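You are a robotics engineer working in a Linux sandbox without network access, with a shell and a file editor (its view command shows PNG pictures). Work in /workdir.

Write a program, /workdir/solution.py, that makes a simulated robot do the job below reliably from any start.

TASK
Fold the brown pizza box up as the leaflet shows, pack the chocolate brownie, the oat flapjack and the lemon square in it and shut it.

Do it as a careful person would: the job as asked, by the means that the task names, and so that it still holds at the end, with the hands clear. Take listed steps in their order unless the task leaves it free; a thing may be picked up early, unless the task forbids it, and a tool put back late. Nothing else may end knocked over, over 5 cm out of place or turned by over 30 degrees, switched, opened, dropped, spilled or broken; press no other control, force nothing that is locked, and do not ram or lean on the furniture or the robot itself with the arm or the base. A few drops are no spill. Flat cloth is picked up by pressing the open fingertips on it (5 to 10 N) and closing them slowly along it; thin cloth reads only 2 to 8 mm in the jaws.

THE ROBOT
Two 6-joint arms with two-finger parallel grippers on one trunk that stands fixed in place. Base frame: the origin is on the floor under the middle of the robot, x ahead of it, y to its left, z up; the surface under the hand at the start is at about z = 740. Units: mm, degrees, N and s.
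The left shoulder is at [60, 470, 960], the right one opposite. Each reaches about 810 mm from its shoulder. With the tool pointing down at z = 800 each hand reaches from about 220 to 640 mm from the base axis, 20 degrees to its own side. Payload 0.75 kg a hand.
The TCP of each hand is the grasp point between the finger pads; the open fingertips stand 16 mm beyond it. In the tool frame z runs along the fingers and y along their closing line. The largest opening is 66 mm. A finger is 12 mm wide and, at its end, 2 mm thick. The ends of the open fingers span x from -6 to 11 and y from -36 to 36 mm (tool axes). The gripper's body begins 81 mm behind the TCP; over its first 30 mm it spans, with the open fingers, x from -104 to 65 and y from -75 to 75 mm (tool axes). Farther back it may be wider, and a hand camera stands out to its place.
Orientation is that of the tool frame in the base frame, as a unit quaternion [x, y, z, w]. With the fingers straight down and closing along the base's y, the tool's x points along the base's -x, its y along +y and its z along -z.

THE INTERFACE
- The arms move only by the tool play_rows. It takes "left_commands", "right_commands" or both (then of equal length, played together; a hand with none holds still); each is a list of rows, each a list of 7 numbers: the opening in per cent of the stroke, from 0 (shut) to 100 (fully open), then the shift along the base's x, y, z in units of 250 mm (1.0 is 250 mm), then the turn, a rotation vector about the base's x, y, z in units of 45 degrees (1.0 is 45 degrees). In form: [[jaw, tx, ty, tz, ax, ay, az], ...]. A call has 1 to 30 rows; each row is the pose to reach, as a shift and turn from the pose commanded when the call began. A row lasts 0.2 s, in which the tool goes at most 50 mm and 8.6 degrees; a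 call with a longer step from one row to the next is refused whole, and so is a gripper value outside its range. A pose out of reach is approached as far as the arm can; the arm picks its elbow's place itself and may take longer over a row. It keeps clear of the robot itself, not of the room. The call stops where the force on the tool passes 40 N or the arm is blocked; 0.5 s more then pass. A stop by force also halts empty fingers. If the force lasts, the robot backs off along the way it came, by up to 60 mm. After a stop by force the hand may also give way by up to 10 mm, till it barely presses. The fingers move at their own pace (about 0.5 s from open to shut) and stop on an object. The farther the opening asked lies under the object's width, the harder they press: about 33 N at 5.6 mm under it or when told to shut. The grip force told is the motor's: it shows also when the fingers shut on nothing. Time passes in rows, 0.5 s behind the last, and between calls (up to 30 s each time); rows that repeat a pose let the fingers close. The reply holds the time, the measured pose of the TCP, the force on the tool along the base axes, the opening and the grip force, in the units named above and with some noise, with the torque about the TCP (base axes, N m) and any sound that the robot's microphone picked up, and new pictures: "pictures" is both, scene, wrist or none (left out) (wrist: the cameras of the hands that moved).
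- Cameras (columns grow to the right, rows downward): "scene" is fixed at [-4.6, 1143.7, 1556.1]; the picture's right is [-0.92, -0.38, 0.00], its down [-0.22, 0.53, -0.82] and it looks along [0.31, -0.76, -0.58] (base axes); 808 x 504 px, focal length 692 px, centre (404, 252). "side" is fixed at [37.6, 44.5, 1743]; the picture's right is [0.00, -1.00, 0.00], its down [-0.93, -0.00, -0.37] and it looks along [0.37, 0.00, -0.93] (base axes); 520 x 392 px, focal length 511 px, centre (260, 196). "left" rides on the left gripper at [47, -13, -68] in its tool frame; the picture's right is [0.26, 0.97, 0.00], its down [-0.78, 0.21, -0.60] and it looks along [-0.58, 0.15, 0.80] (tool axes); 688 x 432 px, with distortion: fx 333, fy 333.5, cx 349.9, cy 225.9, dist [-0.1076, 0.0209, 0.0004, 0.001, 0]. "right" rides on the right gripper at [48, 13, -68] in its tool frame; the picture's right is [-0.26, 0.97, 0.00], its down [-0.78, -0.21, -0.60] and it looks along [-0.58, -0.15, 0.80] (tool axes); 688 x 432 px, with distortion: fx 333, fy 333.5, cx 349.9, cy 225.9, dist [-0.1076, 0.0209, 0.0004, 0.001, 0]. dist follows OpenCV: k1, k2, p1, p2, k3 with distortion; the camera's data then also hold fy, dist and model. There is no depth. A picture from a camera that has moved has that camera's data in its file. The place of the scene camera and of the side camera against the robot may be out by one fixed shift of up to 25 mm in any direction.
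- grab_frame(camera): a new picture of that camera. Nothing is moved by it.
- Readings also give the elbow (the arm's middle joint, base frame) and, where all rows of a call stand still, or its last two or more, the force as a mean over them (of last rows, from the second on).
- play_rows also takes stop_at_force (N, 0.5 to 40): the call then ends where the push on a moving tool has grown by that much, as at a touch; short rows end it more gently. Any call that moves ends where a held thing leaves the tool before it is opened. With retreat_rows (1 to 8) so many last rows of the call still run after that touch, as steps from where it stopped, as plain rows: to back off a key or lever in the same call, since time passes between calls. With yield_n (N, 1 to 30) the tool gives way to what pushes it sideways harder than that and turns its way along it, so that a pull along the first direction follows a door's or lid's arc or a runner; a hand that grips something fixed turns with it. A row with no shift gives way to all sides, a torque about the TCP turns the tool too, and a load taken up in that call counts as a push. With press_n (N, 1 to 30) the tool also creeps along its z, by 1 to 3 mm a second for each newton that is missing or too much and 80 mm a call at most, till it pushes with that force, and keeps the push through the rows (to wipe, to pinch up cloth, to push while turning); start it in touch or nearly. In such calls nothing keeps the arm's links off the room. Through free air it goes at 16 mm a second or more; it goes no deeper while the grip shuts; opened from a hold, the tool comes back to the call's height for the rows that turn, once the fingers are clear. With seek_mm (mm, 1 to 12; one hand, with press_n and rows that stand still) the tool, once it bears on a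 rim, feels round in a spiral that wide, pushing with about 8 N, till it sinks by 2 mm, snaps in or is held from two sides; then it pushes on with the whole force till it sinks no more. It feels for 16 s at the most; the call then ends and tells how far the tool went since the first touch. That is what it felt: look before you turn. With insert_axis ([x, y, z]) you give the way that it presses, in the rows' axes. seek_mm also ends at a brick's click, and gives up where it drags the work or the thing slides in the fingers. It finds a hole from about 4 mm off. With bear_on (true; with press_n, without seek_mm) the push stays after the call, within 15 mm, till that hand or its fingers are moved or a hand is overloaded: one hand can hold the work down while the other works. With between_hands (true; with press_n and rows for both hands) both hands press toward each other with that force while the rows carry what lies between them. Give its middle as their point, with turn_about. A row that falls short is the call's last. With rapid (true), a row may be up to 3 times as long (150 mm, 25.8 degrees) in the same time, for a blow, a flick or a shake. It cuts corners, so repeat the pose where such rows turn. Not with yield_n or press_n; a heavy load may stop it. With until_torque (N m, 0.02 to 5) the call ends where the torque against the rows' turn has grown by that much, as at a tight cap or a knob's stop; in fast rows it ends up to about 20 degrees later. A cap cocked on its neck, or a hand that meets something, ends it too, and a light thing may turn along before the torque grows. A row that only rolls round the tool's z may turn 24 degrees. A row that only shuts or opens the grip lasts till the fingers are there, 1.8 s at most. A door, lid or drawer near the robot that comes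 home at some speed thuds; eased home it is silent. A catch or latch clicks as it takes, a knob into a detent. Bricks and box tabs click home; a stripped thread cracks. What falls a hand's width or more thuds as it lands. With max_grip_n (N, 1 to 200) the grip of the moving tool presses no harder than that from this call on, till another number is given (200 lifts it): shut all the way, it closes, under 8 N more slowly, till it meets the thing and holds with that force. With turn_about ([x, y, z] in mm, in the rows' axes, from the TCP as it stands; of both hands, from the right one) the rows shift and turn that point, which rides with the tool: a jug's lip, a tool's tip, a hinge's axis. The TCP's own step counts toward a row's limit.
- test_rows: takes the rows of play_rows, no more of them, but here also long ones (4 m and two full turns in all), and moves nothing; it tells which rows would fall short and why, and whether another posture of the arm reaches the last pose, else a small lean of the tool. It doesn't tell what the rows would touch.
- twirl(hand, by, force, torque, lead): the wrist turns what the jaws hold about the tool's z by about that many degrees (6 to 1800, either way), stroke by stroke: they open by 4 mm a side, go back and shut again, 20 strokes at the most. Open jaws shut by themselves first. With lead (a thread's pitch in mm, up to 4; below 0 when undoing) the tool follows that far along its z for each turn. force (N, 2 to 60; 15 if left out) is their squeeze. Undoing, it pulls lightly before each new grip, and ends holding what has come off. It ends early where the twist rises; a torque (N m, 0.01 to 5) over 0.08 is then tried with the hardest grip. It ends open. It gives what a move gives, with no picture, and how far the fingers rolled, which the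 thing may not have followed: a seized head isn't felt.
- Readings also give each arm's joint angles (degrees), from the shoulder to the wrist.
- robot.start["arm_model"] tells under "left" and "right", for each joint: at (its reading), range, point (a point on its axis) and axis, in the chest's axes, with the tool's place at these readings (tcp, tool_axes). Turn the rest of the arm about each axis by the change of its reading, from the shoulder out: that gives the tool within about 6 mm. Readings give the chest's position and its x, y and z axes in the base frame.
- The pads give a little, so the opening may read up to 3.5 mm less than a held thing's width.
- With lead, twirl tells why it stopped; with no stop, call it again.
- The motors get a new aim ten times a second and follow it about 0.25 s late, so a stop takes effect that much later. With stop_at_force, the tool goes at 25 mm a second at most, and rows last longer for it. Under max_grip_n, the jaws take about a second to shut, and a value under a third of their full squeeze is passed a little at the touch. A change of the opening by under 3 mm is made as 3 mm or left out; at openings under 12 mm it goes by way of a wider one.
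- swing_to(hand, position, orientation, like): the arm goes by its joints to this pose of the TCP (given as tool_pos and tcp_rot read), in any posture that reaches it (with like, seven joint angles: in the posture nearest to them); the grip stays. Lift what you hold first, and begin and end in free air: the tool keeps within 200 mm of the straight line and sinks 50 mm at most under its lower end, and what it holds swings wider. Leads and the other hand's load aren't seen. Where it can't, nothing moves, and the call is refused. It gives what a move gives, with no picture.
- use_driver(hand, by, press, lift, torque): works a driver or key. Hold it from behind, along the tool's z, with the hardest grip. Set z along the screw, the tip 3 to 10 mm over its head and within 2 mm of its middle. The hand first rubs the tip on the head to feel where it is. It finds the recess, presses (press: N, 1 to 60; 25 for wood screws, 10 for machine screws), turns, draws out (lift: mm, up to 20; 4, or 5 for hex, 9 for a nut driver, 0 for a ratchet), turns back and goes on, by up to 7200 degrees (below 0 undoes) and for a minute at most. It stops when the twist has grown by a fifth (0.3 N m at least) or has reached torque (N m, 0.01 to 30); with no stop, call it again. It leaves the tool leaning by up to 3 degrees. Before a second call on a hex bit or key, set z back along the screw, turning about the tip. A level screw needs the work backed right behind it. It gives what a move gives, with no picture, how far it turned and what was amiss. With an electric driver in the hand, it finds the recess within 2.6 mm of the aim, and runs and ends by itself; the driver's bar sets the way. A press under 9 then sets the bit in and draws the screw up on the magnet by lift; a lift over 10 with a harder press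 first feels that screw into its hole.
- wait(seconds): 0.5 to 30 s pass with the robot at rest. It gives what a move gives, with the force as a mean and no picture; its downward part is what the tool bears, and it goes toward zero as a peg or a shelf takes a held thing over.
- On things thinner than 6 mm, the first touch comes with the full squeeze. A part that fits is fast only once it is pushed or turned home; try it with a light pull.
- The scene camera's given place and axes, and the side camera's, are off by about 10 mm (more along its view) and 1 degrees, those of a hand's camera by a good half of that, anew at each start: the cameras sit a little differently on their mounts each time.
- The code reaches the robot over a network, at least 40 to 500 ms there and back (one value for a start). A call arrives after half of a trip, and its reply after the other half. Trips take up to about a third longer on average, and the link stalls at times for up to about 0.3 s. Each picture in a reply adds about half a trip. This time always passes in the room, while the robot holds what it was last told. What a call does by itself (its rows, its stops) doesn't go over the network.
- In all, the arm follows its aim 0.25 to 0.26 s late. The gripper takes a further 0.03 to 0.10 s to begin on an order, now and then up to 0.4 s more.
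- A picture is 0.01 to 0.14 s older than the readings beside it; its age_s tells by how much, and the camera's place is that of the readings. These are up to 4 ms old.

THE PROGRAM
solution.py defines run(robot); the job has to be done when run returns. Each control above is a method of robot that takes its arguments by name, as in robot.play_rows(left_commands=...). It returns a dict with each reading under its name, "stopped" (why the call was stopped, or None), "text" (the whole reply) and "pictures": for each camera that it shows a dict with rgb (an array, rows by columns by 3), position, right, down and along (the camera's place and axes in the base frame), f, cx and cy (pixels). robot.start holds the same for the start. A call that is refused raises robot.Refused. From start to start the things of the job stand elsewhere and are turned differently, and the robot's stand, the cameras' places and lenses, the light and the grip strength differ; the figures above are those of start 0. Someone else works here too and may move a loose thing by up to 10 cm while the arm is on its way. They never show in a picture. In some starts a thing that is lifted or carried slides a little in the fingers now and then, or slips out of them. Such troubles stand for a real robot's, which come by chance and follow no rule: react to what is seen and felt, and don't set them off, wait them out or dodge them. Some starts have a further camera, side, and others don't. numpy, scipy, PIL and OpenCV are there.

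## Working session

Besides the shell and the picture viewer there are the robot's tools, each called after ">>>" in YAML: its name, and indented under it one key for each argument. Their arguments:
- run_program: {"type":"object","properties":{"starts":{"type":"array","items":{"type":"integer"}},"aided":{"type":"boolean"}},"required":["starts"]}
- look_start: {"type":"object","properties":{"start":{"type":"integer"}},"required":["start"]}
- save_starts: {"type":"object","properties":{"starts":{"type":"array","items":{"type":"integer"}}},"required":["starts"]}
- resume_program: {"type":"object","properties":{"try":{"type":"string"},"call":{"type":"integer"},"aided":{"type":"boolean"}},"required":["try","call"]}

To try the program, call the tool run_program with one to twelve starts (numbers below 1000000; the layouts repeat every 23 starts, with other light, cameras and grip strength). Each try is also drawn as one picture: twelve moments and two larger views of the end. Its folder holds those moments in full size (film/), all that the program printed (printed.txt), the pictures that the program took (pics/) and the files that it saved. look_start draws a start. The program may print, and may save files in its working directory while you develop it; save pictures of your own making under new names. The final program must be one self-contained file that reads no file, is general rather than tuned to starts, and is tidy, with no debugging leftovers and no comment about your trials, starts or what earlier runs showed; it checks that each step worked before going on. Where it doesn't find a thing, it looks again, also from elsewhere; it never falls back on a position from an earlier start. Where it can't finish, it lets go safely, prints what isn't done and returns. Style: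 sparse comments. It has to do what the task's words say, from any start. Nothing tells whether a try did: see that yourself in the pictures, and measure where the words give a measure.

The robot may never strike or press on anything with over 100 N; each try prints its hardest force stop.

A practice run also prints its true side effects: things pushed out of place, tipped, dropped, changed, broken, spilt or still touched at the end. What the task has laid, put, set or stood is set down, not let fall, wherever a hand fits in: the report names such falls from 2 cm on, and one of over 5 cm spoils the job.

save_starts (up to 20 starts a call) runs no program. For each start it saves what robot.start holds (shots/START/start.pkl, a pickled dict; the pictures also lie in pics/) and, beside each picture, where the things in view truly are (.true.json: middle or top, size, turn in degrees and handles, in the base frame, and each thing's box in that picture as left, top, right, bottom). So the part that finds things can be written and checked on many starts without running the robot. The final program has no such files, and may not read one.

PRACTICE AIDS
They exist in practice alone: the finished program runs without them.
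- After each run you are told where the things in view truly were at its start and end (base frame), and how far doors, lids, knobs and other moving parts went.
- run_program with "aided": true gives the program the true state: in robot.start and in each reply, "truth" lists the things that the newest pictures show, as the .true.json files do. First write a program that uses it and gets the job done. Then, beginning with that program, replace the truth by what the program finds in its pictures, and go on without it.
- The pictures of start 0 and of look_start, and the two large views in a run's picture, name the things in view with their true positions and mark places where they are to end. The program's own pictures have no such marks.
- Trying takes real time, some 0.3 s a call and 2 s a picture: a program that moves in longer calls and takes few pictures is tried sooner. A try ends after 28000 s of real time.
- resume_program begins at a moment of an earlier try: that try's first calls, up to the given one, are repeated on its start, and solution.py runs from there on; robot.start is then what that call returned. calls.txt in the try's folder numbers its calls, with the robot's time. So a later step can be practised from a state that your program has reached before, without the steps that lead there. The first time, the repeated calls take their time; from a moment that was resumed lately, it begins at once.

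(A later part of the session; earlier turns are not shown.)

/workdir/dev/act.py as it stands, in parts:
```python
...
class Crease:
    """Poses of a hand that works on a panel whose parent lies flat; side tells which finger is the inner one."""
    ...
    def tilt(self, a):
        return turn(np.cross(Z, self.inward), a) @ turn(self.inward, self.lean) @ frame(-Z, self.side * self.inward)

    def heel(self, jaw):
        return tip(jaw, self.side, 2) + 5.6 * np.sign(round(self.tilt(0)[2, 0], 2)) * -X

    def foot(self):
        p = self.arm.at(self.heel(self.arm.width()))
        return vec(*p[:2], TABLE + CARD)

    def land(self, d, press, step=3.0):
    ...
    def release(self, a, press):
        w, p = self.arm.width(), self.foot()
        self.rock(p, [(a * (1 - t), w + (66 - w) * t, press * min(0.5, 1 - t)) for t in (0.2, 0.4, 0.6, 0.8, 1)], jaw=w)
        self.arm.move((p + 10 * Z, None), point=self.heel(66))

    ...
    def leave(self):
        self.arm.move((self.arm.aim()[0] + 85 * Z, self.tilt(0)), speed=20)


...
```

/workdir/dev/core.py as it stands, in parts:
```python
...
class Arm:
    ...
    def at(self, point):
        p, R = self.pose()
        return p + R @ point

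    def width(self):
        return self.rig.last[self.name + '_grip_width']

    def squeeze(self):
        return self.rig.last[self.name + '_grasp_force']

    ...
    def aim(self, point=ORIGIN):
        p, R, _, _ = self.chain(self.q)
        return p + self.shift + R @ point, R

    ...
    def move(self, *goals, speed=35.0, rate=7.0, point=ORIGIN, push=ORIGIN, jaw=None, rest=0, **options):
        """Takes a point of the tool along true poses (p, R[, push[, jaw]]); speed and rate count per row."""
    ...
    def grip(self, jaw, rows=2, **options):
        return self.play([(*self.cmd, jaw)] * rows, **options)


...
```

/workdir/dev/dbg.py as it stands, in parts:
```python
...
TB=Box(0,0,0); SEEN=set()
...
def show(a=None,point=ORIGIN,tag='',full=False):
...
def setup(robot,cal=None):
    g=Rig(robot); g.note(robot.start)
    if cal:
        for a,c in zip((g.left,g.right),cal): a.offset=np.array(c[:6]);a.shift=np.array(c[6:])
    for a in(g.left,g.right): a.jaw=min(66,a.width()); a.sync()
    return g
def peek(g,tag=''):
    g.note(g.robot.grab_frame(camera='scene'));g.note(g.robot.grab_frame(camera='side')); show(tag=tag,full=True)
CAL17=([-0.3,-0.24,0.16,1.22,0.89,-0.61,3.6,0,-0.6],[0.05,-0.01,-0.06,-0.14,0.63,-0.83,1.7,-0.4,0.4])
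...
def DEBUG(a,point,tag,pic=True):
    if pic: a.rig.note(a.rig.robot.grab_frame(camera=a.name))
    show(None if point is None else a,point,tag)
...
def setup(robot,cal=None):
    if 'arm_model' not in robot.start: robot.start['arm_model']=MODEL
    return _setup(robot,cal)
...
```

```bash
cd /workdir; ls; ls dev; wc -l dev/*.py; cat dev/mk.sh; cat dev/core.py
```

```text
__pycache__
dev
pics
runs
shots
solution.py
start0
tmp
act.py
an1.py
an2.py
an3.py
an4.py
an5.py
an6.py
base0.py
box.py
cmds.py
core.py
dbg.py
e1.py
e10.py
e11.py
e12.py
e13.py
e14.py
e15.py
e16.py
e17.py
e18.py
e19.py
e2.py
e20.py
e21.py
e22.py
e23.py
e24.py
e25.py
e26.py
e27.py
e28.py
e3.py
e4.py
e5.py
e6.py
e7.py
e8.py
e9.py
k1.py
kin.py
mk.sh
mont.py
off.py
pl1.py
pnp0.py
templ.py
top.py
util.py
  208 dev/act.py
   15 dev/an1.py
   27 dev/an2.py
   27 dev/an3.py
   19 dev/an4.py
   18 dev/an5.py
   27 dev/an6.py
   67 dev/base0.py
   53 dev/box.py
    5 dev/cmds.py
  239 dev/core.py
   65 dev/dbg.py
   14 dev/e1.py
   54 dev/e10.py
   59 dev/e11.py
   19 dev/e12.py
   17 dev/e13.py
    7 dev/e14.py
    7 dev/e15.py
   18 dev/e16.py
    6 dev/e17.py
   15 dev/e18.py
    6 dev/e19.py
   21 dev/e2.py
   16 dev/e20.py
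   22 dev/e21.py
    9 dev/e22.py
    5 dev/e23.py
    4 dev/e24.py
   11 dev/e25.py
   10 dev/e26.py
    7 dev/e27.py
   17 dev/e28.py
   35 dev/e3.py
   19 dev/e4.py
   32 dev/e5.py
   23 dev/e6.py
   19 dev/e7.py
   50 dev/e8.py
   49 dev/e9.py
   16 dev/k1.py
   29 dev/kin.py
   20 dev/mont.py
    4 dev/off.py
   18 dev/pl1.py
   63 dev/pnp0.py
   29 dev/templ.py
   17 dev/top.py
   22 dev/util.py
 1559 total
#!/bin/sh
cd /workdir/dev; cat core.py box.py act.py dbg.py $1.py > ../solution.py; python3 -m py_compile ../solution.py
import re

import numpy as np
import cv2
from scipy.spatial.transform import Rotation as Rot

X, Y, Z = np.eye(3)
ORIGIN = np.zeros(3)
TABLE = 740.0
JOINTS = [0, 1, 3, 4, 5, 6]
STIFF = np.array([1.2, 4.6, 6.0, 1.2, 2.0, 0.5])


class Trouble(Exception):
    pass


def vec(*a):
    return np.array(a, float)


def unit(v):
    return np.asarray(v, float) / np.linalg.norm(v)


def spin(w):
    return cv2.Rodrigues(np.radians(np.asarray(w, float)))[0]


def turn(axis, deg):
    return spin(unit(axis) * deg)


def rotvec(R):
    return Rot.from_matrix(R).as_rotvec(degrees=True)


def frame(z, y):
    z = unit(z)
    y = unit(y - z * (y @ z))
    return np.c_[np.cross(y, z), y, z]


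class Arm:
    def __init__(self, rig, name):
        self.rig, self.name = rig, name
        start = rig.robot.start
        m = start['arm_model'][name]
        chest = vec(0, 0, round(start['chest position'][2], -1))
        self.q0 = np.array(m['at'])[JOINTS]
        self.range = np.array(m['range'])[JOINTS]
        self.points = np.array(m['point'])[JOINTS] + chest
        self.axes = np.array([unit(a) for a in np.array(m['axis'])[JOINTS]])
        self.p0 = np.array(m['tcp']) + chest
        self.R0 = Rot.from_matrix(np.array(m['tool_axes']).T).as_matrix()
        self.offset, self.shift = np.zeros(6), np.zeros(3)
        self.jaw, self.laden = 66.0, False
        self.slip = np.zeros(6)
        self.push = np.zeros(3)
        self.cmd = self.q = None

    def chain(self, q):
        R, t = np.eye(3), np.zeros(3)
        P, A = np.zeros((6, 3)), np.zeros((6, 3))
        for i in range(6):
            P[i], A[i] = R @ self.points[i] + t, R @ self.axes[i]
            Q = spin(A[i] * (q[i] - self.q0[i]))
            R, t = Q @ R, Q @ (t - P[i]) + P[i]
        return R @ self.p0 + t, R @ self.R0, P, A

    def solve(self, p, R, q):
        q = np.array(q, float)
        for _ in range(30):
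            p1, R1, P, A = self.chain(q)
            e = np.r_[p - p1, 3.5 * rotvec(R @ R1.T)]
            if np.abs(e).max() < 0.02:
                break
            J = np.r_[np.cross(A, p1 - P).T * np.pi / 180, 3.5 * A.T]
            d = J.T @ np.linalg.solve(J @ J.T + 0.002 * np.eye(6), e)
            q = np.clip(q + d * min(1, 25 / np.abs(d).max()), *self.range.T)
        return q, np.linalg.norm(e)

    def read(self, reply=None):
        r = reply or self.rig.last
        R = Rot.from_quat(r[self.name + '_tcp_rot']).as_matrix()
        q = np.array(r[self.name + '_joint angles'])[JOINTS]
        return self.solve(np.array(r[self.name + '_tool_pos']), R, q)[0]

    def pose(self):
        p, R, _, _ = self.chain(self.read() + self.offset)
        return p + self.shift, R

    def at(self, point):
        p, R = self.pose()
        return p + R @ point

    def width(self):
        return self.rig.last[self.name + '_grip_width']

    def squeeze(self):
        return self.rig.last[self.name + '_grasp_force']

    def lead(self, q, slip, push):
        """How far the motors' aims must lie beyond the joints, against weight, friction and a push."""
        p, R, P, A = self.chain(q)
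        mass = p - 110 * R[:, 2]
        sag = np.zeros(6)
        sag[1] = (np.cross(A[1], mass - P[1])[2] + np.cross(A[1], P[2] - P[1])[2]) / 800
        sag[2] = np.cross(A[2], mass - P[2])[2] / 600
        friction = vec(0.14, 0.05 + 0.75 * abs(sag[1]), 0.37, 0.2, 0.2, 0.17)
        return sag + friction * slip + self.strain(q, push)

    def strain(self, q, push):
        p, R, P, A = self.chain(q)
        return np.cross(A, p + 16 * R[:, 2] - P) @ push / 1000 / STIFF

    def sync(self):
        """Makes the commanded pose a known one."""
        p, R, _, _ = self.chain(self.read())
        p = p + 8 * Z
        self.rig.note(self.rig.robot.swing_to(hand=self.name, position=list(p), orientation=list(Rot.from_matrix(R).as_quat())))
        self.cmd, self.q = (p, R), self.read() + self.offset
        self.slip, self.push = np.zeros(6), np.zeros(3)

    def aim(self, point=ORIGIN):
        p, R, _, _ = self.chain(self.q)
        return p + self.shift + R @ point, R

    def posture(self, p, R):
        """The joints for a pose, with the elbow up and the wrist not flipped; None if there are none."""
        p = p - self.shift
        d = p - 200 * R[:, 2] - self.points[1]
        if np.linalg.norm(d) > 603:
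            return None
        q = vec(-np.degrees(np.arctan2(d[1], d[0])), 20, 70, 0, 70, 0)
        S = self.chain(q)[1].T @ R
        q[5] = (np.degrees(np.arctan2(S[0, 1] - S[1, 0], S[0, 0] + S[1, 1])) + 180) % 360 - 180
        q, miss = self.solve(p, R, q)
        return q if miss < 0.5 and q[4] > 0 else None

    def ease(self, poses):
        """The least room, in degrees, that the joints have along these poses; below 0 if the arm can't follow."""
        q = self.posture(*poses[0])
        if q is None:
            return -1
        room = 90
        for p, R in poses:
            q1, miss = self.solve(p - self.shift, R, q)
            if miss > 0.5 or np.abs(q1 - q).max() > 70:
                return -1
            q = q1
            room = min(room, *(q - self.range[:, 0] - 3), *(self.range[:, 1] - q - 3), 2 * q[4] - 16)
        return room

    def go(self, p, R, point=ORIGIN, jaw=None, **options):
        """Goes by the joints, through free air."""
        q = self.posture(p - R @ point, R)
        if q is None:
            raise Trouble(f'the {self.name} hand cannot reach {p.round()}')
        n = int(np.abs((q - self.q) / (4, 4, 5, 7, 6, 7.5)).max()) + 2
        steps = [(self.q + (q - self.q) * t, ORIGIN, self.jaw if jaw is None else jaw) for t in np.arange(1, n + 1) / n]
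        return self.follow(steps, **options)

    def move(self, *goals, speed=35.0, rate=7.0, point=ORIGIN, push=ORIGIN, jaw=None, rest=0, **options):
        """Takes a point of the tool along true poses (p, R[, push[, jaw]]); speed and rate count per row."""
        (p, R), f, q = self.aim(point), self.push, self.q
        jaw = self.jaw if jaw is None else jaw
        steps = []
        for goal in goals:
            p1, R1 = goal[0], R if goal[1] is None else goal[1]
            f1 = goal[2] if len(goal) > 2 else push
            j0, jaw = jaw, goal[3] if len(goal) > 3 else jaw
            w = rotvec(R1 @ R.T)
            n = int(np.ceil(max(1e-3, np.linalg.norm(p1 - p) / speed, np.linalg.norm(w) / rate, np.linalg.norm(f1 - f) / 3)))
            for t in np.arange(1, n + 1) / n:
                Rt = spin(w * t) @ R
                q, miss = self.solve(p + (p1 - p) * t - Rt @ point - self.shift, Rt, q)
                if miss > 2:
                    raise Trouble(f'the {self.name} hand cannot reach {p1.round()}')
                steps.append((q, f + (f1 - f) * t, j0 + (jaw - j0) * t))
            p, R, f = p1, R1, f1
        return self.follow(steps + steps[-1:] * rest, **options)

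    def follow(self, steps, **options):
        poses = []
        for q, push, jaw in steps:
            self.slip = np.clip(self.slip + (q - self.q + self.strain(q, push - self.push)) / 0.15, -1, 1)
            self.q, self.push = q, push
            poses.append((*self.chain(q - self.offset + self.lead(q, self.slip, self.push))[:2], jaw))
        return self.play(poses, **options)

    def play(self, poses, pictures='none', **options):
        p, R = self.cmd
        rows = []
        for p1, R1, jaw in poses:
            w = rotvec(R1 @ R.T)
            n = int(np.ceil(max(1e-3, np.linalg.norm(p1 - p) / 49, np.linalg.norm(w) / 8.4)))
            rows += [(p + (p1 - p) * k / n, spin(w * k / n) @ R, jaw) for k in range(1, n + 1)]
            p, R = p1, R1
        while rows:
            p, R = self.cmd
            part = rows[:30]
            commands = [[float(np.clip(j / 0.66, 0, 100)), *((a - p) / 250), *(rotvec(B @ R.T) / 45)] for a, B, j in part]
            reply = self.rig.note(self.rig.robot.play_rows(
                **{self.name + '_commands': commands}, pictures=pictures if len(rows) <= 30 else 'none', **options))
            self.cmd, self.jaw, stop = part[-1][:2], part[-1][2], reply['stopped']
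            if stop:
                self.other().restore()
            if stop and 'left the tool' in stop and not self.laden:
                self.cmd = self.chain(self.read())[:2]
                return self.play(rows[int(re.search(r'row (\d+)', stop)[1]) - 1:], pictures, **options)
            short = [v for k, v in reply.items() if 'out of reach' in k]
            if stop or short:
                self.cmd, self.q, self.push = self.chain(self.read())[:2], self.read() + self.offset, ORIGIN
                raise Trouble(f'the {self.name} hand was stopped: {stop or short[0]}')
            rows = rows[30:]
        return reply

    def other(self):
        return self.rig.left if self is self.rig.right else self.rig.right

    def restore(self):
        """A stop makes both hands' commanded poses the measured ones; this takes up the former one again."""
        aim, self.cmd = self.cmd, self.chain(self.read())[:2]
        self.play([(*aim, self.jaw)])

    def grip(self, jaw, rows=2, **options):
        return self.play([(*self.cmd, jaw)] * rows, **options)


class Rig:
    def __init__(self, robot):
        self.robot, self.last = robot, robot.start
        self.left, self.right = Arm(self, 'left'), Arm(self, 'right')

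    def note(self, reply):
        if 'left_tool_pos' in reply:
            self.last = reply
        return reply
```

```bash
cd /workdir; cat dev/box.py; cat dev/act.py
```

```text
# The blank: each panel's parent, a point of its crease, its outward direction and its outline, all as it lies flat.
def blank():
    def both(half):
        return half + [(-x, y) for x, y in half[::-1]]

    parts = {
        'base': (None, (0, 0), (0, 0), both([(84, -89), (84, 89)])),
        'front': ('base', (0, -89), (0, -1), both([(84.3, -137), (84.3, -89)])),
        'top': ('front', (0, -137), (0, -1), both([(81, -144), (81, -137)])),
        'inner': ('top', (0, -144), (0, -1), both([(30, -190.8), (30, -193.7), (62, -193.7), (62, -190.8), (78, -190.8), (81, -144)])),
        'back': ('base', (0, 89), (0, 1), both([(84, 89), (84, 137)])),
        'lid': ('back', (0, 137), (0, 1), both([(80, 137), (80, 305)])),
        'flap': ('lid', (0, 305), (0, 1), both([(74.3, 305), (63, 344)])),
    }
    for name, s in (('left', -1), ('right', 1)):
        for part, parent, hinge, out, line in (
                (' side', 'base', (84, 0), (1, 0), [(84, -85.7), (132, -85.7), (132, 85.7), (84, 85.7)]),
                (' front ear', name + ' side', (108, -85.7), (0, -1), [(87, -145.5), (120, -145.5), (130, -127.5), (130, -85.7), (87, -85.7)]),
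                (' back ear', name + ' side', (108, 85.7), (0, 1), [(87, 85.7), (130, 85.7), (130, 119.5), (120.3, 140), (87, 140)]),
                (' wing', 'lid', (80, 221), (1, 0), [(80, 141), (93, 147.4), (106.2, 160.8), (114.2, 175), (119.2, 185.5), (119.2, 282), (80, 297)])):
            parts[name + part] = parent, (s * hinge[0], hinge[1]), (s * out[0], out[1]), [(s * x, y) for x, y in line[::s]]
    return {name: (parent, vec(*hinge, CARD / 2), vec(*out, 0), np.array(line, float)) for name, (parent, hinge, out, line) in parts.items()}


CARD = 3.0
PANELS = blank()


class Box:
    def __init__(self, x, y, yaw):
        self.x, self.y, self.yaw = x, y, yaw
        self.angle = dict.fromkeys(PANELS, 0.0)

    @property
    def R(self):
        return turn(Z, self.yaw)

    def __call__(self, *p):
        return vec(self.x, self.y, TABLE) + self.R @ vec(*p)

    def local(self, p):
        return (p - self(0, 0, 0)) @ self.R

    def frames(self):
        out = {'base': (self.R, self(0, 0, 0))}
        for name, (parent, hinge, way, _) in PANELS.items():
            if parent:
                R, t = out[parent]
                Q = turn(np.cross(way, Z), self.angle[name])
                out[name] = R @ Q, t + R @ (hinge - Q @ hinge)
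        return out


TIP = vec(3.5, 0, 16)


def tip(jaw, side, back=0.0):
    return vec(3.5, side * (jaw / 2 + back), 16)


def cos(a):
    return np.cos(np.radians(a))


def sin(a):
    return np.sin(np.radians(a))


class Crease:
    """Poses of a hand that works on a panel whose parent lies flat; side tells which finger is the inner one."""

    def __init__(self, arm, box, name, places, length):
        self.arm, self.box, self.name, self.length = arm, box, name, length
        _, self.hinge, self.out, _ = PANELS[name]
        ranked = []
        for self.along in places:
            for self.lean in (0, -8, 8, -15, 15):
                for self.side in (1, -1):
                    poses = [(self.spot(8) - self.tilt(a) @ tip(30, self.side), self.tilt(a)) for a in np.linspace(-3, 44, 10)]
                    room = arm.ease(poses)
                    ranked.append((min(room, 20) - abs(self.lean) / 2 - 50 * (room < 0), room, self.along, self.lean, self.side))
        _, self.room, self.along, self.lean, self.side = max(ranked)
        print(name, round(self.room), self.along, self.lean, self.side)
        arm.go(self.spot(12) + 80 * Z, self.tilt(0), point=self.heel(66), jaw=66)

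    @property
    def inward(self):
        return -self.box.R @ self.out

    def spot(self, d):
        return self.box(*(self.hinge + self.along * abs(np.cross(self.out, Z)) - self.out * (d + 2) + CARD / 2 * Z))

    def tilt(self, a):
        return turn(np.cross(Z, self.inward), a) @ turn(self.inward, self.lean) @ frame(-Z, self.side * self.inward)

    def heel(self, jaw):
        return tip(jaw, self.side, 2) + 5.6 * np.sign(round(self.tilt(0)[2, 0], 2)) * -X

    def foot(self):
        p = self.arm.at(self.heel(self.arm.width()))
        return vec(*p[:2], TABLE + CARD)

    def land(self, d, press, step=3.0):
        arm, h, p = self.arm, self.heel(66), self.spot(d)
        a = -step / 1.15
        arm.move((p + 10 * Z, self.tilt(a)), point=h, speed=15, jaw=66)
        arm.move((p, None), (p, None, -press * Z), point=h, speed=5)
        for _ in range(2):
            gap = arm.at(h)[2] - arm.at(h * (1, -1, 1))[2] - step
            if abs(gap) < 0.25:
                break
            a += gap / 1.2
            arm.move((p, self.tilt(a)), point=h, push=-press * Z)

    def rock(self, p, path, **options):
        """With the inner fingertip staying on p, goes through (tilt, jaw, press)."""
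        return self.arm.move(*[(p - self.tilt(a) @ self.heel(w), self.tilt(a), -f * Z, w) for a, w, f in path], **options)

    def release(self, a, press):
        w, p = self.arm.width(), self.foot()
        self.rock(p, [(a * (1 - t), w + (66 - w) * t, press * min(0.5, 1 - t)) for t in (0.2, 0.4, 0.6, 0.8, 1)], jaw=w)
        self.arm.move((p + 10 * Z, None), point=self.heel(66))

    def lift(self, enough=9, press=19):
        """One fingertip holds the parent down, the other takes the panel's edge up, till the jaws can shut it upright."""
        arm, strokes, down = self.arm, 0, -press * Z
        for _ in range(9):
            DEBUG(arm, None, 'rest')
            self.land(min(18, 60.5 - self.length * cos(min(30, 14 * strokes))), press)
            grip = 10.5 if strokes < 2 or enough < 9 else 16
            arm.move((arm.aim()[0] + 4.5 * self.inward, None), push=down, jaw=0, max_grip_n=grip, rest=2)
            if strokes:
                arm.grip(0, rows=1)
            w, p = arm.width(), self.foot() + self.inward
            if w < 30 and strokes:
                DEBUG(arm, self.heel(w), 'shut')
                return
            if w > 30:
                slow = [] if strokes else [(p - self.tilt(a) @ self.heel(w), self.tilt(a)) for a in np.arange(-1, 12, 1.8)]
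                arm.move(*slow, (p - self.tilt(40) @ self.heel(w - 5), self.tilt(40)), rate=3.5, push=down)
                DEBUG(arm, self.heel(arm.width()), f'stroke {w}')
                strokes += strokes > 0 or arm.width() > 30 and arm.squeeze() > 3
            self.release(40 * (w > 30), press)
            if strokes == enough:
                return
        raise Trouble(f'the {self.name} does not come up')

    def bend(self, tilt):
        """Clamps the upright panel and lays it over."""
        arm, p = self.arm, self.foot()
        arm.move((p, self.tilt(0)), point=self.heel(3), push=-7 * Z, max_grip_n=200, rest=1)
        arm.move((p, self.tilt(tilt)), point=self.heel(3), rate=4, push=-7 * Z)
        DEBUG(arm, TIP, 'deep')
        arm.move((p, self.tilt(0)), point=self.heel(3), rate=5, push=-4 * Z)
        arm.move((p - 12 * self.inward + 6 * Z, None, ORIGIN, 50), point=TIP, speed=12)

    def sweep(self, d, start, tilt, jaw, press=20, dwell=0, end=None):
        """With the inner fingertip standing d from the crease, the outer one takes the raised panel over toward it."""
        arm, p = self.arm, self.spot(d)
        arm.move((p + 10 * Z, self.tilt(4)), point=self.heel(66), speed=15, jaw=66, max_grip_n=200)
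        arm.move((p, None), (p, None, -press * Z), point=self.heel(66), speed=5)
        path = []
        for a in np.arange(start, 100, 8):
            t = np.clip(a - 55, 4, tilt)
            path.append((t, min(66, d * cos(t) + self.length * cos(a - t) + 2), press))
        path += [(tilt, w, press) for w in np.linspace(path[-1][1], jaw, 12)]
        if end:
            path += [(a, w, press) for a, w in np.linspace((tilt, jaw), end, 5)]
        self.rock(p, path, rest=1)
        if dwell:
            arm.rig.note(arm.rig.robot.wait(seconds=dwell))
        DEBUG(arm, self.heel(arm.width()), 'swept')
        self.rock(p, [(tilt, w, f) for w, f in zip(np.linspace(jaw, 66, 8), np.linspace(press, 4, 8))] + [(10, 66, 0)])

    def leave(self):
        self.arm.move((self.arm.aim()[0] + 85 * Z, self.tilt(0)), speed=20)


def slide(arm, box, x, y, yaw):
    R = max((box.R @ frame(-Z, s * X) for s in (1, -1)), key=lambda R: arm.ease([(box(-90, 0, 40), R)]))
    arm.go(box(-94, 0, 90), R, point=TIP, jaw=44)
    arm.move((box(-94, 0, 14), None), point=TIP, speed=15)
    arm.move((box(-84, 0, 14), None, ORIGIN, 0), point=TIP, speed=3, max_grip_n=20, rest=2)
    goal = Box(x, y, yaw)
    arm.move((goal(-84, 0, 14), turn(Z, yaw - box.yaw) @ R), point=TIP, speed=15, rate=3)
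    arm.move((goal(-93, 0, 14), None, ORIGIN, 40), point=TIP, speed=3)
    arm.move((goal(-93, 0, 100), None), point=TIP, speed=20)


def hold(arm, p, R, press=18):
    arm.go(p + 90 * Z, R, point=TIP, jaw=0)
    arm.move((p + 10 * Z, None), point=TIP, speed=20)
    arm.move((p, None), (p, None, -press * Z), point=TIP, speed=5)


def unhold(arm, height=110):
    p = arm.at(TIP)
    arm.move((p, None), (p + 15 * Z, None), point=TIP, speed=5)
    arm.move((p + height * Z, None), point=TIP)


def fold_ear(arm, box, sx, sy, peak=150, lean=3, down=4):
    hinge = box(sx * 84, sy * 85.7, 0)

    def pose(deg, out=0, z=22, lean=lean):
        Q = box.R @ turn(X, sy * lean) @ turn(Y, sx * 5) @ turn(Z, sx * sy * deg)
        return hinge + Q @ vec(sx * out, sy * 34, z), Q @ frame(-Z, side * X)

    ranked = []
    for side in (1, -1):
        ranked.append((arm.ease([pose(a) for a in np.linspace(0, peak, 6)]), side))
    room, side = max(ranked)
    print('ear', ranked)
    arm.go(*pose(0, 10, 90, 0), point=TIP, jaw=40)
    arm.move(pose(0, 10, lean=0), point=TIP, speed=15)
    arm.move((*pose(0, lean=0), ORIGIN, 0), point=TIP, speed=3, max_grip_n=200, rest=2)
    arm.move(*[pose(a) for a in np.linspace(0, peak, 21)], point=TIP, push=-down * Z)
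    DEBUG(arm, TIP, 'ear')
    arm.move(*[pose(a) for a in np.linspace(peak, 82, 10)], point=TIP)
    arm.move((*pose(82), ORIGIN, 30), point=TIP, rest=2)
    arm.move(pose(82, z=90), point=TIP, speed=15)
    DEBUG(arm, None, 'ear')


def front_pose(box, u, z, lean, jaw, push=0, press=0, x=-35, side=0):
    Q = box.R @ turn(X, lean) @ turn(Y, -side) @ frame(-Z, Y)
    return box(x, u - 89, z) - Q @ tip(jaw, 1), Q, box.R @ vec(0, push, -press), jaw


def play_front(R, box, parts, **kw):
    for part in parts:
        R.move(*[front_pose(box, *p, **kw) for p in part], speed=4, rate=3, rest=1)
        DEBUG(R, tip(R.width(), 1), 'roll')


def crease_roll(g, box):
    L, R = g.left, g.right
    hold(L, box(15, -97, 3), box.R @ turn(X, -42) @ frame(-Z, Y), 20)
    DEBUG(L, TIP, 'hold')
    R.go(*front_pose(box, -150, 70, 44, 0)[:2], jaw=0)
    R.move(front_pose(box, -112, 4, 44, 0), speed=12, max_grip_n=200)
    arc = [(-48 - 40 * cos(a), 6 + 40 * sin(a), 44, 0) for a in range(15, 146, 13)]
    play_front(R, box, [[(-92, 4, 44, 0)] + arc[:4], arc[4:8], arc[8:], arc[-2:2:-1] + [(-100, 40, 44, 0)]])
    unhold(L, 90)


def roll(g, box):
    L, R = g.left, g.right
    side = next(s for s in range(0, 40, 5) if R.ease([front_pose(box, 30, 10, -3, 30, x=0, side=s)[:2]]) > 0)
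    print('side', side)
    hold(L, box(0, 25, 3), box.R @ turn(X, -27) @ frame(-Z, Y), 20)
    DEBUG(L, TIP, 'hold')
    R.go(*front_pose(box, -100, 70, 48, 0, x=0)[:2], jaw=0)
    R.move(front_pose(box, -75, 4, 48, 0, x=0), speed=12, max_grip_n=200)
    arc = [(-3 - 40 * cos(a), 40 * sin(a), 48, 0, 3 * sin(a)) for a in (10, 22, 34, 46, 58)]
    play_front(R, box, [[(-58, 3, 48, 0), (-50, 3, 48, 0, 3)] + arc + [(-16, 50, 45, 8, 3), (0, 62, 42, 25, 3), (18, 66, 38, 42, 2)]], x=0)
    for t, p in ((0, (24.5, 60, 33, 44, 0, 4)), (.3, (28, 50, 22, 41, 0, 7)), (.7, (29.5, 39, 10, 38, -2, 8)), (1, (25.5, 28.5, 2, 31, -2, 6)), (1, (16.5, 21, -1, 20, 0, 4)),
                 (1, (12, 19, -1, 13, 0, 3)), (1, (9, 18, -1, 8, 0, 3)), (1, (8, 18, -1, 0, 0, 3)), (1, (24, 19, -1, 40))):
        play_front(R, box, [[p]], x=0, side=side * t)
```

```bash
cd /workdir; cat dev/dbg.py; for f in e13 e19 e20 e23 e24 e25 e26 e27 e28; do echo "#### $f"; cat dev/$f.py; done
```

```text
import pickle
np.set_printoptions(suppress=True, precision=1, linewidth=200)
LOG=[]; TRUTH={}
NAMES={'left side':'left side','right side':'right side','front wall':'front','wall top':'top','inner wall':'inner','back wall':'back','lid':'lid','lid flap':'flap','left lid wing':'left wing','right lid wing':'right wing','left front ear':'left front ear','right front ear':'right front ear','left back ear':'left back ear','right back ear':'right back ear'}
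SH={'left side':'LS','right side':'RS','front':'FW','top':'WT','inner':'IW','back':'BW','lid':'LID','flap':'FL','left wing':'LW','right wing':'RW','left front ear':'LFE','right front ear':'RFE','left back ear':'LBE','right back ear':'RBE'}
TB=Box(0,0,0); SEEN=set()
_note=Rig.note
def note(s,r):
    LOG.append(dict(r,cmds={a.name:a.cmd for a in(s.left,s.right)}))
    if r.get('truth'): SEEN.clear()
    for x in r.get('truth') or []:
        n=x['name'].replace('brown pizza ','').replace('box ',''); TRUTH[n]=x
        if n in NAMES: TB.angle[NAMES[n]]=x['now']; SEEN.add(NAMES[n])
        if n=='box': TB.x,TB.y,TB.yaw=*x['centre'][:2],x['yaw']
    for l in r.get('text','').split('\n'):
        if re.search('click|sound|heard|thud|microph',l): print('!!',len(LOG)-1,l[:200])
    return _note(s,r)
Rig.note=note
def rx(a): return turn(X,a)
def ry(a): return turn(Y,a)
def rz(a): return turn(Z,a)
DOWN=np.diag([-1.,1,-1])
PREV={}
def show(a=None,point=ORIGIN,tag='',full=False):
    s=f'{len(LOG)-1} {tag}'
    if a is not None: s+=f" {a.name[0]}{TB.local(a.at(point)).round().astype(int)} F{(TB.R.T@np.array(a.rig.last[a.name+'_force'])).round().astype(int)} w{a.width():.0f}/{a.rig.last[a.name+'_grasp_force']:.0f}"
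    b=f" box {TB.x:.0f},{TB.y:.0f},{TB.yaw:.0f}"+(f" z{TRUTH['box']['centre'][2]-741.5:.0f} t{TRUTH['box']['tilt']}" if TRUTH['box']['tilt'] or TRUTH['box']['centre'][2]>743 else '')
    if b!=PREV.get('b') or full: s+=b
    PREV['b']=b
    for n in SH:
        if abs(TB.angle[n]-PREV.get(n,0))>.9 or full and abs(TB.angle[n])>.9: s+=f" {SH[n]}={TB.angle[n]:.0f}"; PREV[n]=TB.angle[n]
    print(s)
def setup(robot,cal=None):
    g=Rig(robot); g.note(robot.start)
    if cal:
        for a,c in zip((g.left,g.right),cal): a.offset=np.array(c[:6]);a.shift=np.array(c[6:])
    for a in(g.left,g.right): a.jaw=min(66,a.width()); a.sync()
    return g
def peek(g,tag=''):
    g.note(g.robot.grab_frame(camera='scene'));g.note(g.robot.grab_frame(camera='side')); show(tag=tag,full=True)
CAL17=([-0.3,-0.24,0.16,1.22,0.89,-0.61,3.6,0,-0.6],[0.05,-0.01,-0.06,-0.14,0.63,-0.83,1.7,-0.4,0.4])
def guard(f):
    def run(robot):
        try: f(robot)
        except Trouble as e: print('TROUBLE',e)
        finally: pickle.dump(LOG,open('log.pkl','wb'))
    return run
def DEBUG(a,point,tag,pic=True):
    if pic: a.rig.note(a.rig.robot.grab_frame(camera=a.name))
    show(None if point is None else a,point,tag)
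_setup=setup
def setup(robot,cal=None):
    if 'arm_model' not in robot.start: robot.start['arm_model']=MODEL
    return _setup(robot,cal)
MODEL={'left': {'at': [53.41, 23.38, 0.0, 64.87, 0.16, 92.79, 53.08], 'range': [[-175.0, 175.0], [-104.0, 70.0], [0.0, 0.0], [2.0, 178.0], [-175.0, 175.0], [-105.0, 126.0], [-175.0, 175.0]], 'point': [[60.0, 470.0, -48.0], [60.0, 470.0, 0.0], [60.0, 470.0, 0.0], [163.6, 330.5, 251.7], [282.7, 170.0, 257.8], [342.3, 89.7, 260.9], [340.9, 91.1, 156.2]], 'axis': [[0.0, 0.0, -1.0], [0.8029, 0.5961, 0.0], [0.0, 0.0, 0.0], [0.8029, 0.5961, 0.0], [-0.5958, 0.8025, -0.0305], [0.803, 0.596, -0.0028], [0.0131, -0.0129, 0.9998]], 'slides': [False, False, False, False, False, False, False], 'tcp': [339.8, 92.3, 61.2], 'tool_axes': [[-0.9999, 0.005, 0.0124], [0.0052, 0.9999, 0.0129], [-0.0123, 0.0129, -0.9998]]}, 'right': {'at': [41.43, 10.74, 0.0, 87.05, -0.04, 83.15, 41.2], 'range': [[-175.0, 175.0], [-104.0, 70.0], [0.0, 0.0], [2.0, 178.0], [-175.0, 175.0], [-105.0, 126.0], [-175.0, 175.0]], 'point': [[60.0, -470.0, -48.1], [60.0, -470.0, 0.0], [60.0, -470.0, 0.0], [145.8, -394.3, 283.7], [294.3, -263.2, 256.6], [368.6, -197.6, 243.0], [367.4, -198.8, 138.3]], 'axis': [[0.0, 0.0, 1.0], [-0.6617, 0.7497, 0.0], [0.0, 0.0, 0.0], [-0.6617, 0.7497, 0.0], [0.7428, 0.6556, -0.1354], [-0.6618, 0.7497, -0.0006], [-0.0117, -0.0112, -0.9999]], 'slides': [False, False, False, False, False, False, False], 'tcp': [366.3, -199.8, 43.3], 'tool_axes': [[-0.9999, -0.0033, 0.011], [-0.0035, 0.9999, -0.0112], [-0.0109, -0.0112, -0.9999]]}}
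def resume(robot,cal,keep=()):
    if 'arm_model' not in robot.start: robot.start['arm_model']=MODEL
    g=Rig(robot); g.note(robot.start)
    for a,c in zip((g.left,g.right),cal):
        a.offset=np.array(c[:6]);a.shift=np.array(c[6:]); a.jaw=min(66,a.width())
        a.cmd=keep[a.name]; a.q=a.read()+a.offset
    return g
def place(L,x,y,yaw,tol=15):
    peek(L.rig)
    if np.hypot(TB.x-x,TB.y-y)>tol or abs(TB.yaw-yaw)>tol/3: slide(L,TB,x,y,yaw); peek(L.rig)
#### e13
@guard
def run(robot):
    g=setup(robot,CAL17); L,R=g.left,g.right
    p=TB(0,60,3); R0=TB.R@DOWN; F=-14*Z
    L.go(p+60*Z,R0,point=TIP,jaw=66); L.move((p+10*Z,None),point=TIP,speed=15); L.move((p,None),(p,None,F),point=TIP,speed=4)
    p=p+vec(-110,180,0); L.move((p,None),point=TIP,speed=10,push=F)
    L.move((p,None),(p+80*Z,None),point=TIP,pictures='wrist');show(L,TIP)
    for n in('left side','right side'):
        c=Crease(L,TB,n,(0,40,-40),48); c.lift(); c.bend(44); c.leave()
    peek(g)
    slide(L,TB,380,140,0); peek(g)
    hold(R,TB(50,-165,3),TB.R@rx(35)@frame(-Z,Y)); DEBUG(R,TIP,'hold')
    fold_ear(L,TB,-1,-1);fold_ear(L,TB,-1,1);fold_ear(L,TB,1,1)
    unhold(R,40); hold(R,TB(-50,-165,3),TB.R@rx(35)@frame(-Z,Y)); fold_ear(L,TB,1,-1)
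    unhold(R); R.go(vec(330,-200,950),DOWN); peek(g)
    c=Crease(L,TB,'top',(0,),54); c.lift(); c.release(0,10); DEBUG(L,None,'rest')
    c.sweep(24,40,40,22); c.leave(); peek(g)
#### e19
@guard
def run(robot):
    g=setup(robot,CAL17); L,R=g.left,g.right; peek(g)
    for n in('left side','right side'):
        c=Crease(L,TB,n,(0,40,-40),48); c.sweep(42,68,38,22,press=18,dwell=30); c.leave(); DEBUG(L,None,'rest')
    peek(g)
#### e20
def place(L,x,y,yaw,tol=15):
    peek(L.rig)
    if np.hypot(TB.x-x,TB.y-y)>tol or abs(TB.yaw-yaw)>tol/3: slide(L,TB,x,y,yaw); peek(L.rig)
@guard
def run(robot):
    g=setup(robot,CAL17); L,R=g.left,g.right
    for sx,sy in((-1,-1),(-1,1),(1,1),(1,-1)):
        place(L,380,200,0,25); fold_ear(L,TB,sx,sy)
    place(L,380,200,0,25)
    c=Crease(L,TB,'top',(0,),54); c.lift(3); c.leave()
    place(L,370,130,0,5)
    hold(L,TB(20,48,3),TB.R@turn(X,-30)@frame(-Z,Y),20); DEBUG(L,TIP,'hold')
    R.go(*front_pose(TB,-150,70,44,0)[:2],jaw=0)
    R.move(front_pose(TB,-112,8,40,0,x=-5),speed=12,max_grip_n=200)
    play_front(R,TB,[[(-85,8,40,0),(-68,28,40,0)],[(-45,55,40,15),(-15,70,40,35)],[(5,74,40,50)],[(18,70,38,50,1,1)],[(28,66,35,50,2,2)],[(38,56,25,43,2,3)],[(39,44,15,41,2,3)],[(32,30,5,33,1,3)]],x=-5)
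    peek(g)
#### e23
@guard
def run(robot):
    g=setup(robot,CAL17); L,R=g.left,g.right; peek(g)
    c=Crease(L,TB,'top',(0,),54); c.lift(); c.bend(10); c.leave(); peek(g)
    place(L,370,110,0,5)
#### e24
@guard
def run(robot):
    g=setup(robot,CAL17); L,R=g.left,g.right; peek(g)
    roll(g,TB); peek(g)
#### e25
@guard
def run(robot):
    g=setup(robot,CAL17); L,R=g.left,g.right; peek(g)
    Q=TB.R@frame(-Z,X)
    if L.ease([(TB(0,-84,60),Q)])<0: Q=TB.R@frame(-Z,-X)
    p=TB(0,-84,53)
    L.go(p+50*Z,Q,point=TIP,jaw=0); L.move((p+5*Z,None),point=TIP,speed=10)
    for f in(5,10,15,20,25):
        r=L.move((p,None),point=TIP,push=-f*Z,speed=3,rest=2); DEBUG(L,TIP,f'press {f}'); print(TB.angle['top'],TB.angle['inner'],TB.angle['left side'])
        if 'click' in r['text']: print(r['text'])
    unhold(L,60); DEBUG(L,TIP,'up'); peek(g)
#### e26
@guard
def run(robot):
    g=setup(robot,CAL17); L,R=g.left,g.right; peek(g)
    Q=TB.R@frame(-Z,Y)
    p=TB(0,-85.5,16)
    L.go(p+70*Z,Q,point=TIP,jaw=30); L.move((p,None),point=TIP,speed=10); DEBUG(L,TIP,'down')
    for grip,f in((12,0),(12,8),(12,16),(20,16),(20,24),(8,10),(200,5)):
        r=L.move((L.at(TIP),None),point=TIP,push=-f*Z,speed=3,rest=3,jaw=0,max_grip_n=grip); DEBUG(L,TIP,f'grip {grip} press {f}'); print(TB.angle['top'],TB.angle['inner'],TB.angle['front'])
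    L.move((L.at(TIP),None),point=TIP,jaw=30,rest=2); DEBUG(L,TIP,'open')
    unhold(L,90); DEBUG(L,TIP,'up'); peek(g)
#### e27
@guard
def run(robot):
    g=setup(robot,CAL17); L,R=g.left,g.right; peek(g)
    place(L,420,110,0,5)
    for n,places,end in(('left wing',(10,30,-10),(32,18)),('right wing',(10,30,-10),(28,16)),('flap',(0,20,-20),(24,14))):
        c=Crease(L,TB,n,places,39); c.lift(); c.bend(44); DEBUG(L,None,'bent'); c.sweep(42,68,38,22,press=18,end=end); c.leave(); DEBUG(L,None,'rest')
    peek(g)
#### e28
@guard
def run(robot):
    g=setup(robot,CAL17); L,R=g.left,g.right; peek(g)
    for n,places in(('left wing',(30,)),('right wing',(10,)),('flap',(0,))):
      c=Crease(L,TB,n,places,39); press=20
      for step,grip,shift in((3,24,3.5),(3,24,3.5)):
            g.note(robot.grab_frame(camera='left'))
            c.land(20,press,step); F=-press*Z
            L.move((L.aim()[0]+shift*c.inward,None),push=F,jaw=0,max_grip_n=8,rest=2); w=L.width()
            h=c.heel(w); out=f"{step} {grip}: {w:.0f}/{L.squeeze():.0f} z{L.at(h)[2]-740:.1f},{L.at(h*(1,-1,1))[2]-740:.1f} F{g.last['left_force'][2]:.0f}"
            p=c.foot()+c.inward
            for part in(((-2.6,4),(-1,4),(1,4),(3,4)),((5.5,7),(8,7),(11,7)),((14,10),(17,10),(20,10)),((24,13),(28,13),(32,16),(36,16),(40,19))):
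                L.move(*[(p-c.inward*max(0,u-4-a/8)-c.tilt(a)@c.heel(w-u+3),c.tilt(a),F,w-u) for a,u in part],jaw=w-part[0][1],pictures='wrist',max_grip_n=grip); h1=c.heel(L.width())
                out+=f" > {L.width():.0f}/{L.squeeze():.0f} z{L.at(h1)[2]-740:.1f} F{g.last['left_force'][2]:.0f} a{TB.angle[n]:.0f}"
            print(out); c.release(40,press); DEBUG(L,None,'rest')
      c.leave()
    show(full=True)
```

```bash
cd /workdir; cat > dev/e29.py <<'EOF'
def stroke(c,grip,rate,press=20,step=3.0,d=18,pre=1.2,push=0):
    L=c.arm; F=-press*Z; n=c.name
    c.land(d,press,step)
    L.move((L.aim()[0]+3.5*c.inward,None),push=F,jaw=0,max_grip_n=8,rest=2); w=L.width()
    a0=next(a for a in np.arange(-8,8,.02) if (c.tilt(a)[:,2]@c.inward)<(L.aim()[1][:,2]@c.inward))
    h=c.heel(w); out=f"{n} g{grip} r{rate} a0 {a0:.1f}: {w:.0f}/{L.squeeze():.0f} z{L.at(h)[2]-740:.1f},{L.at(h*(1,-1,1))[2]-740:.1f} F{L.rig.last['left_force'][2]:.0f}"
    p=c.foot(); F=F+push*c.inward
    L.move((p-c.tilt(a0+pre)@h,c.tilt(a0+pre)),push=F); 
    out+=f" | {L.width():.1f}/{L.squeeze():.0f} z{L.at(h)[2]-740:.1f},{L.at(h*(1,-1,1))[2]-740:.1f}"
    L.grip(0,rows=1,max_grip_n=grip)
    out+=f" | {L.width():.1f}/{L.squeeze():.0f} F{L.rig.last['left_force'][2]:.0f}"
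    w=L.width(); p=c.foot()
    L.move(*[(p-c.tilt(a)@c.heel(w-5*(a/40)**2),c.tilt(a)) for a in np.arange(a0+pre+rate,36,rate)],push=F,pictures='wrist')
    out+=f" > {L.width():.0f}/{L.squeeze():.0f} F{L.rig.last['left_force'][2]:.0f} ang {TB.angle[n]:.0f}"
    print(out); c.release(36,press); DEBUG(L,None,'rest')
@guard
def run(robot):
    g=setup(robot,CAL17); L,R=g.left,g.right; peek(g)
    for n,places in(('left wing',(30,)),('right wing',(10,)),('flap',(0,))):
      c=Crease(L,TB,n,places,39)
      for grip,rate in((17,4),(20,6),(14,6)):
        stroke(c,grip,rate)
        if TB.angle[n]>4: break
      c.leave()
    show(full=True)
EOF
sh dev/mk.sh e29
```

```text
(no output)
```

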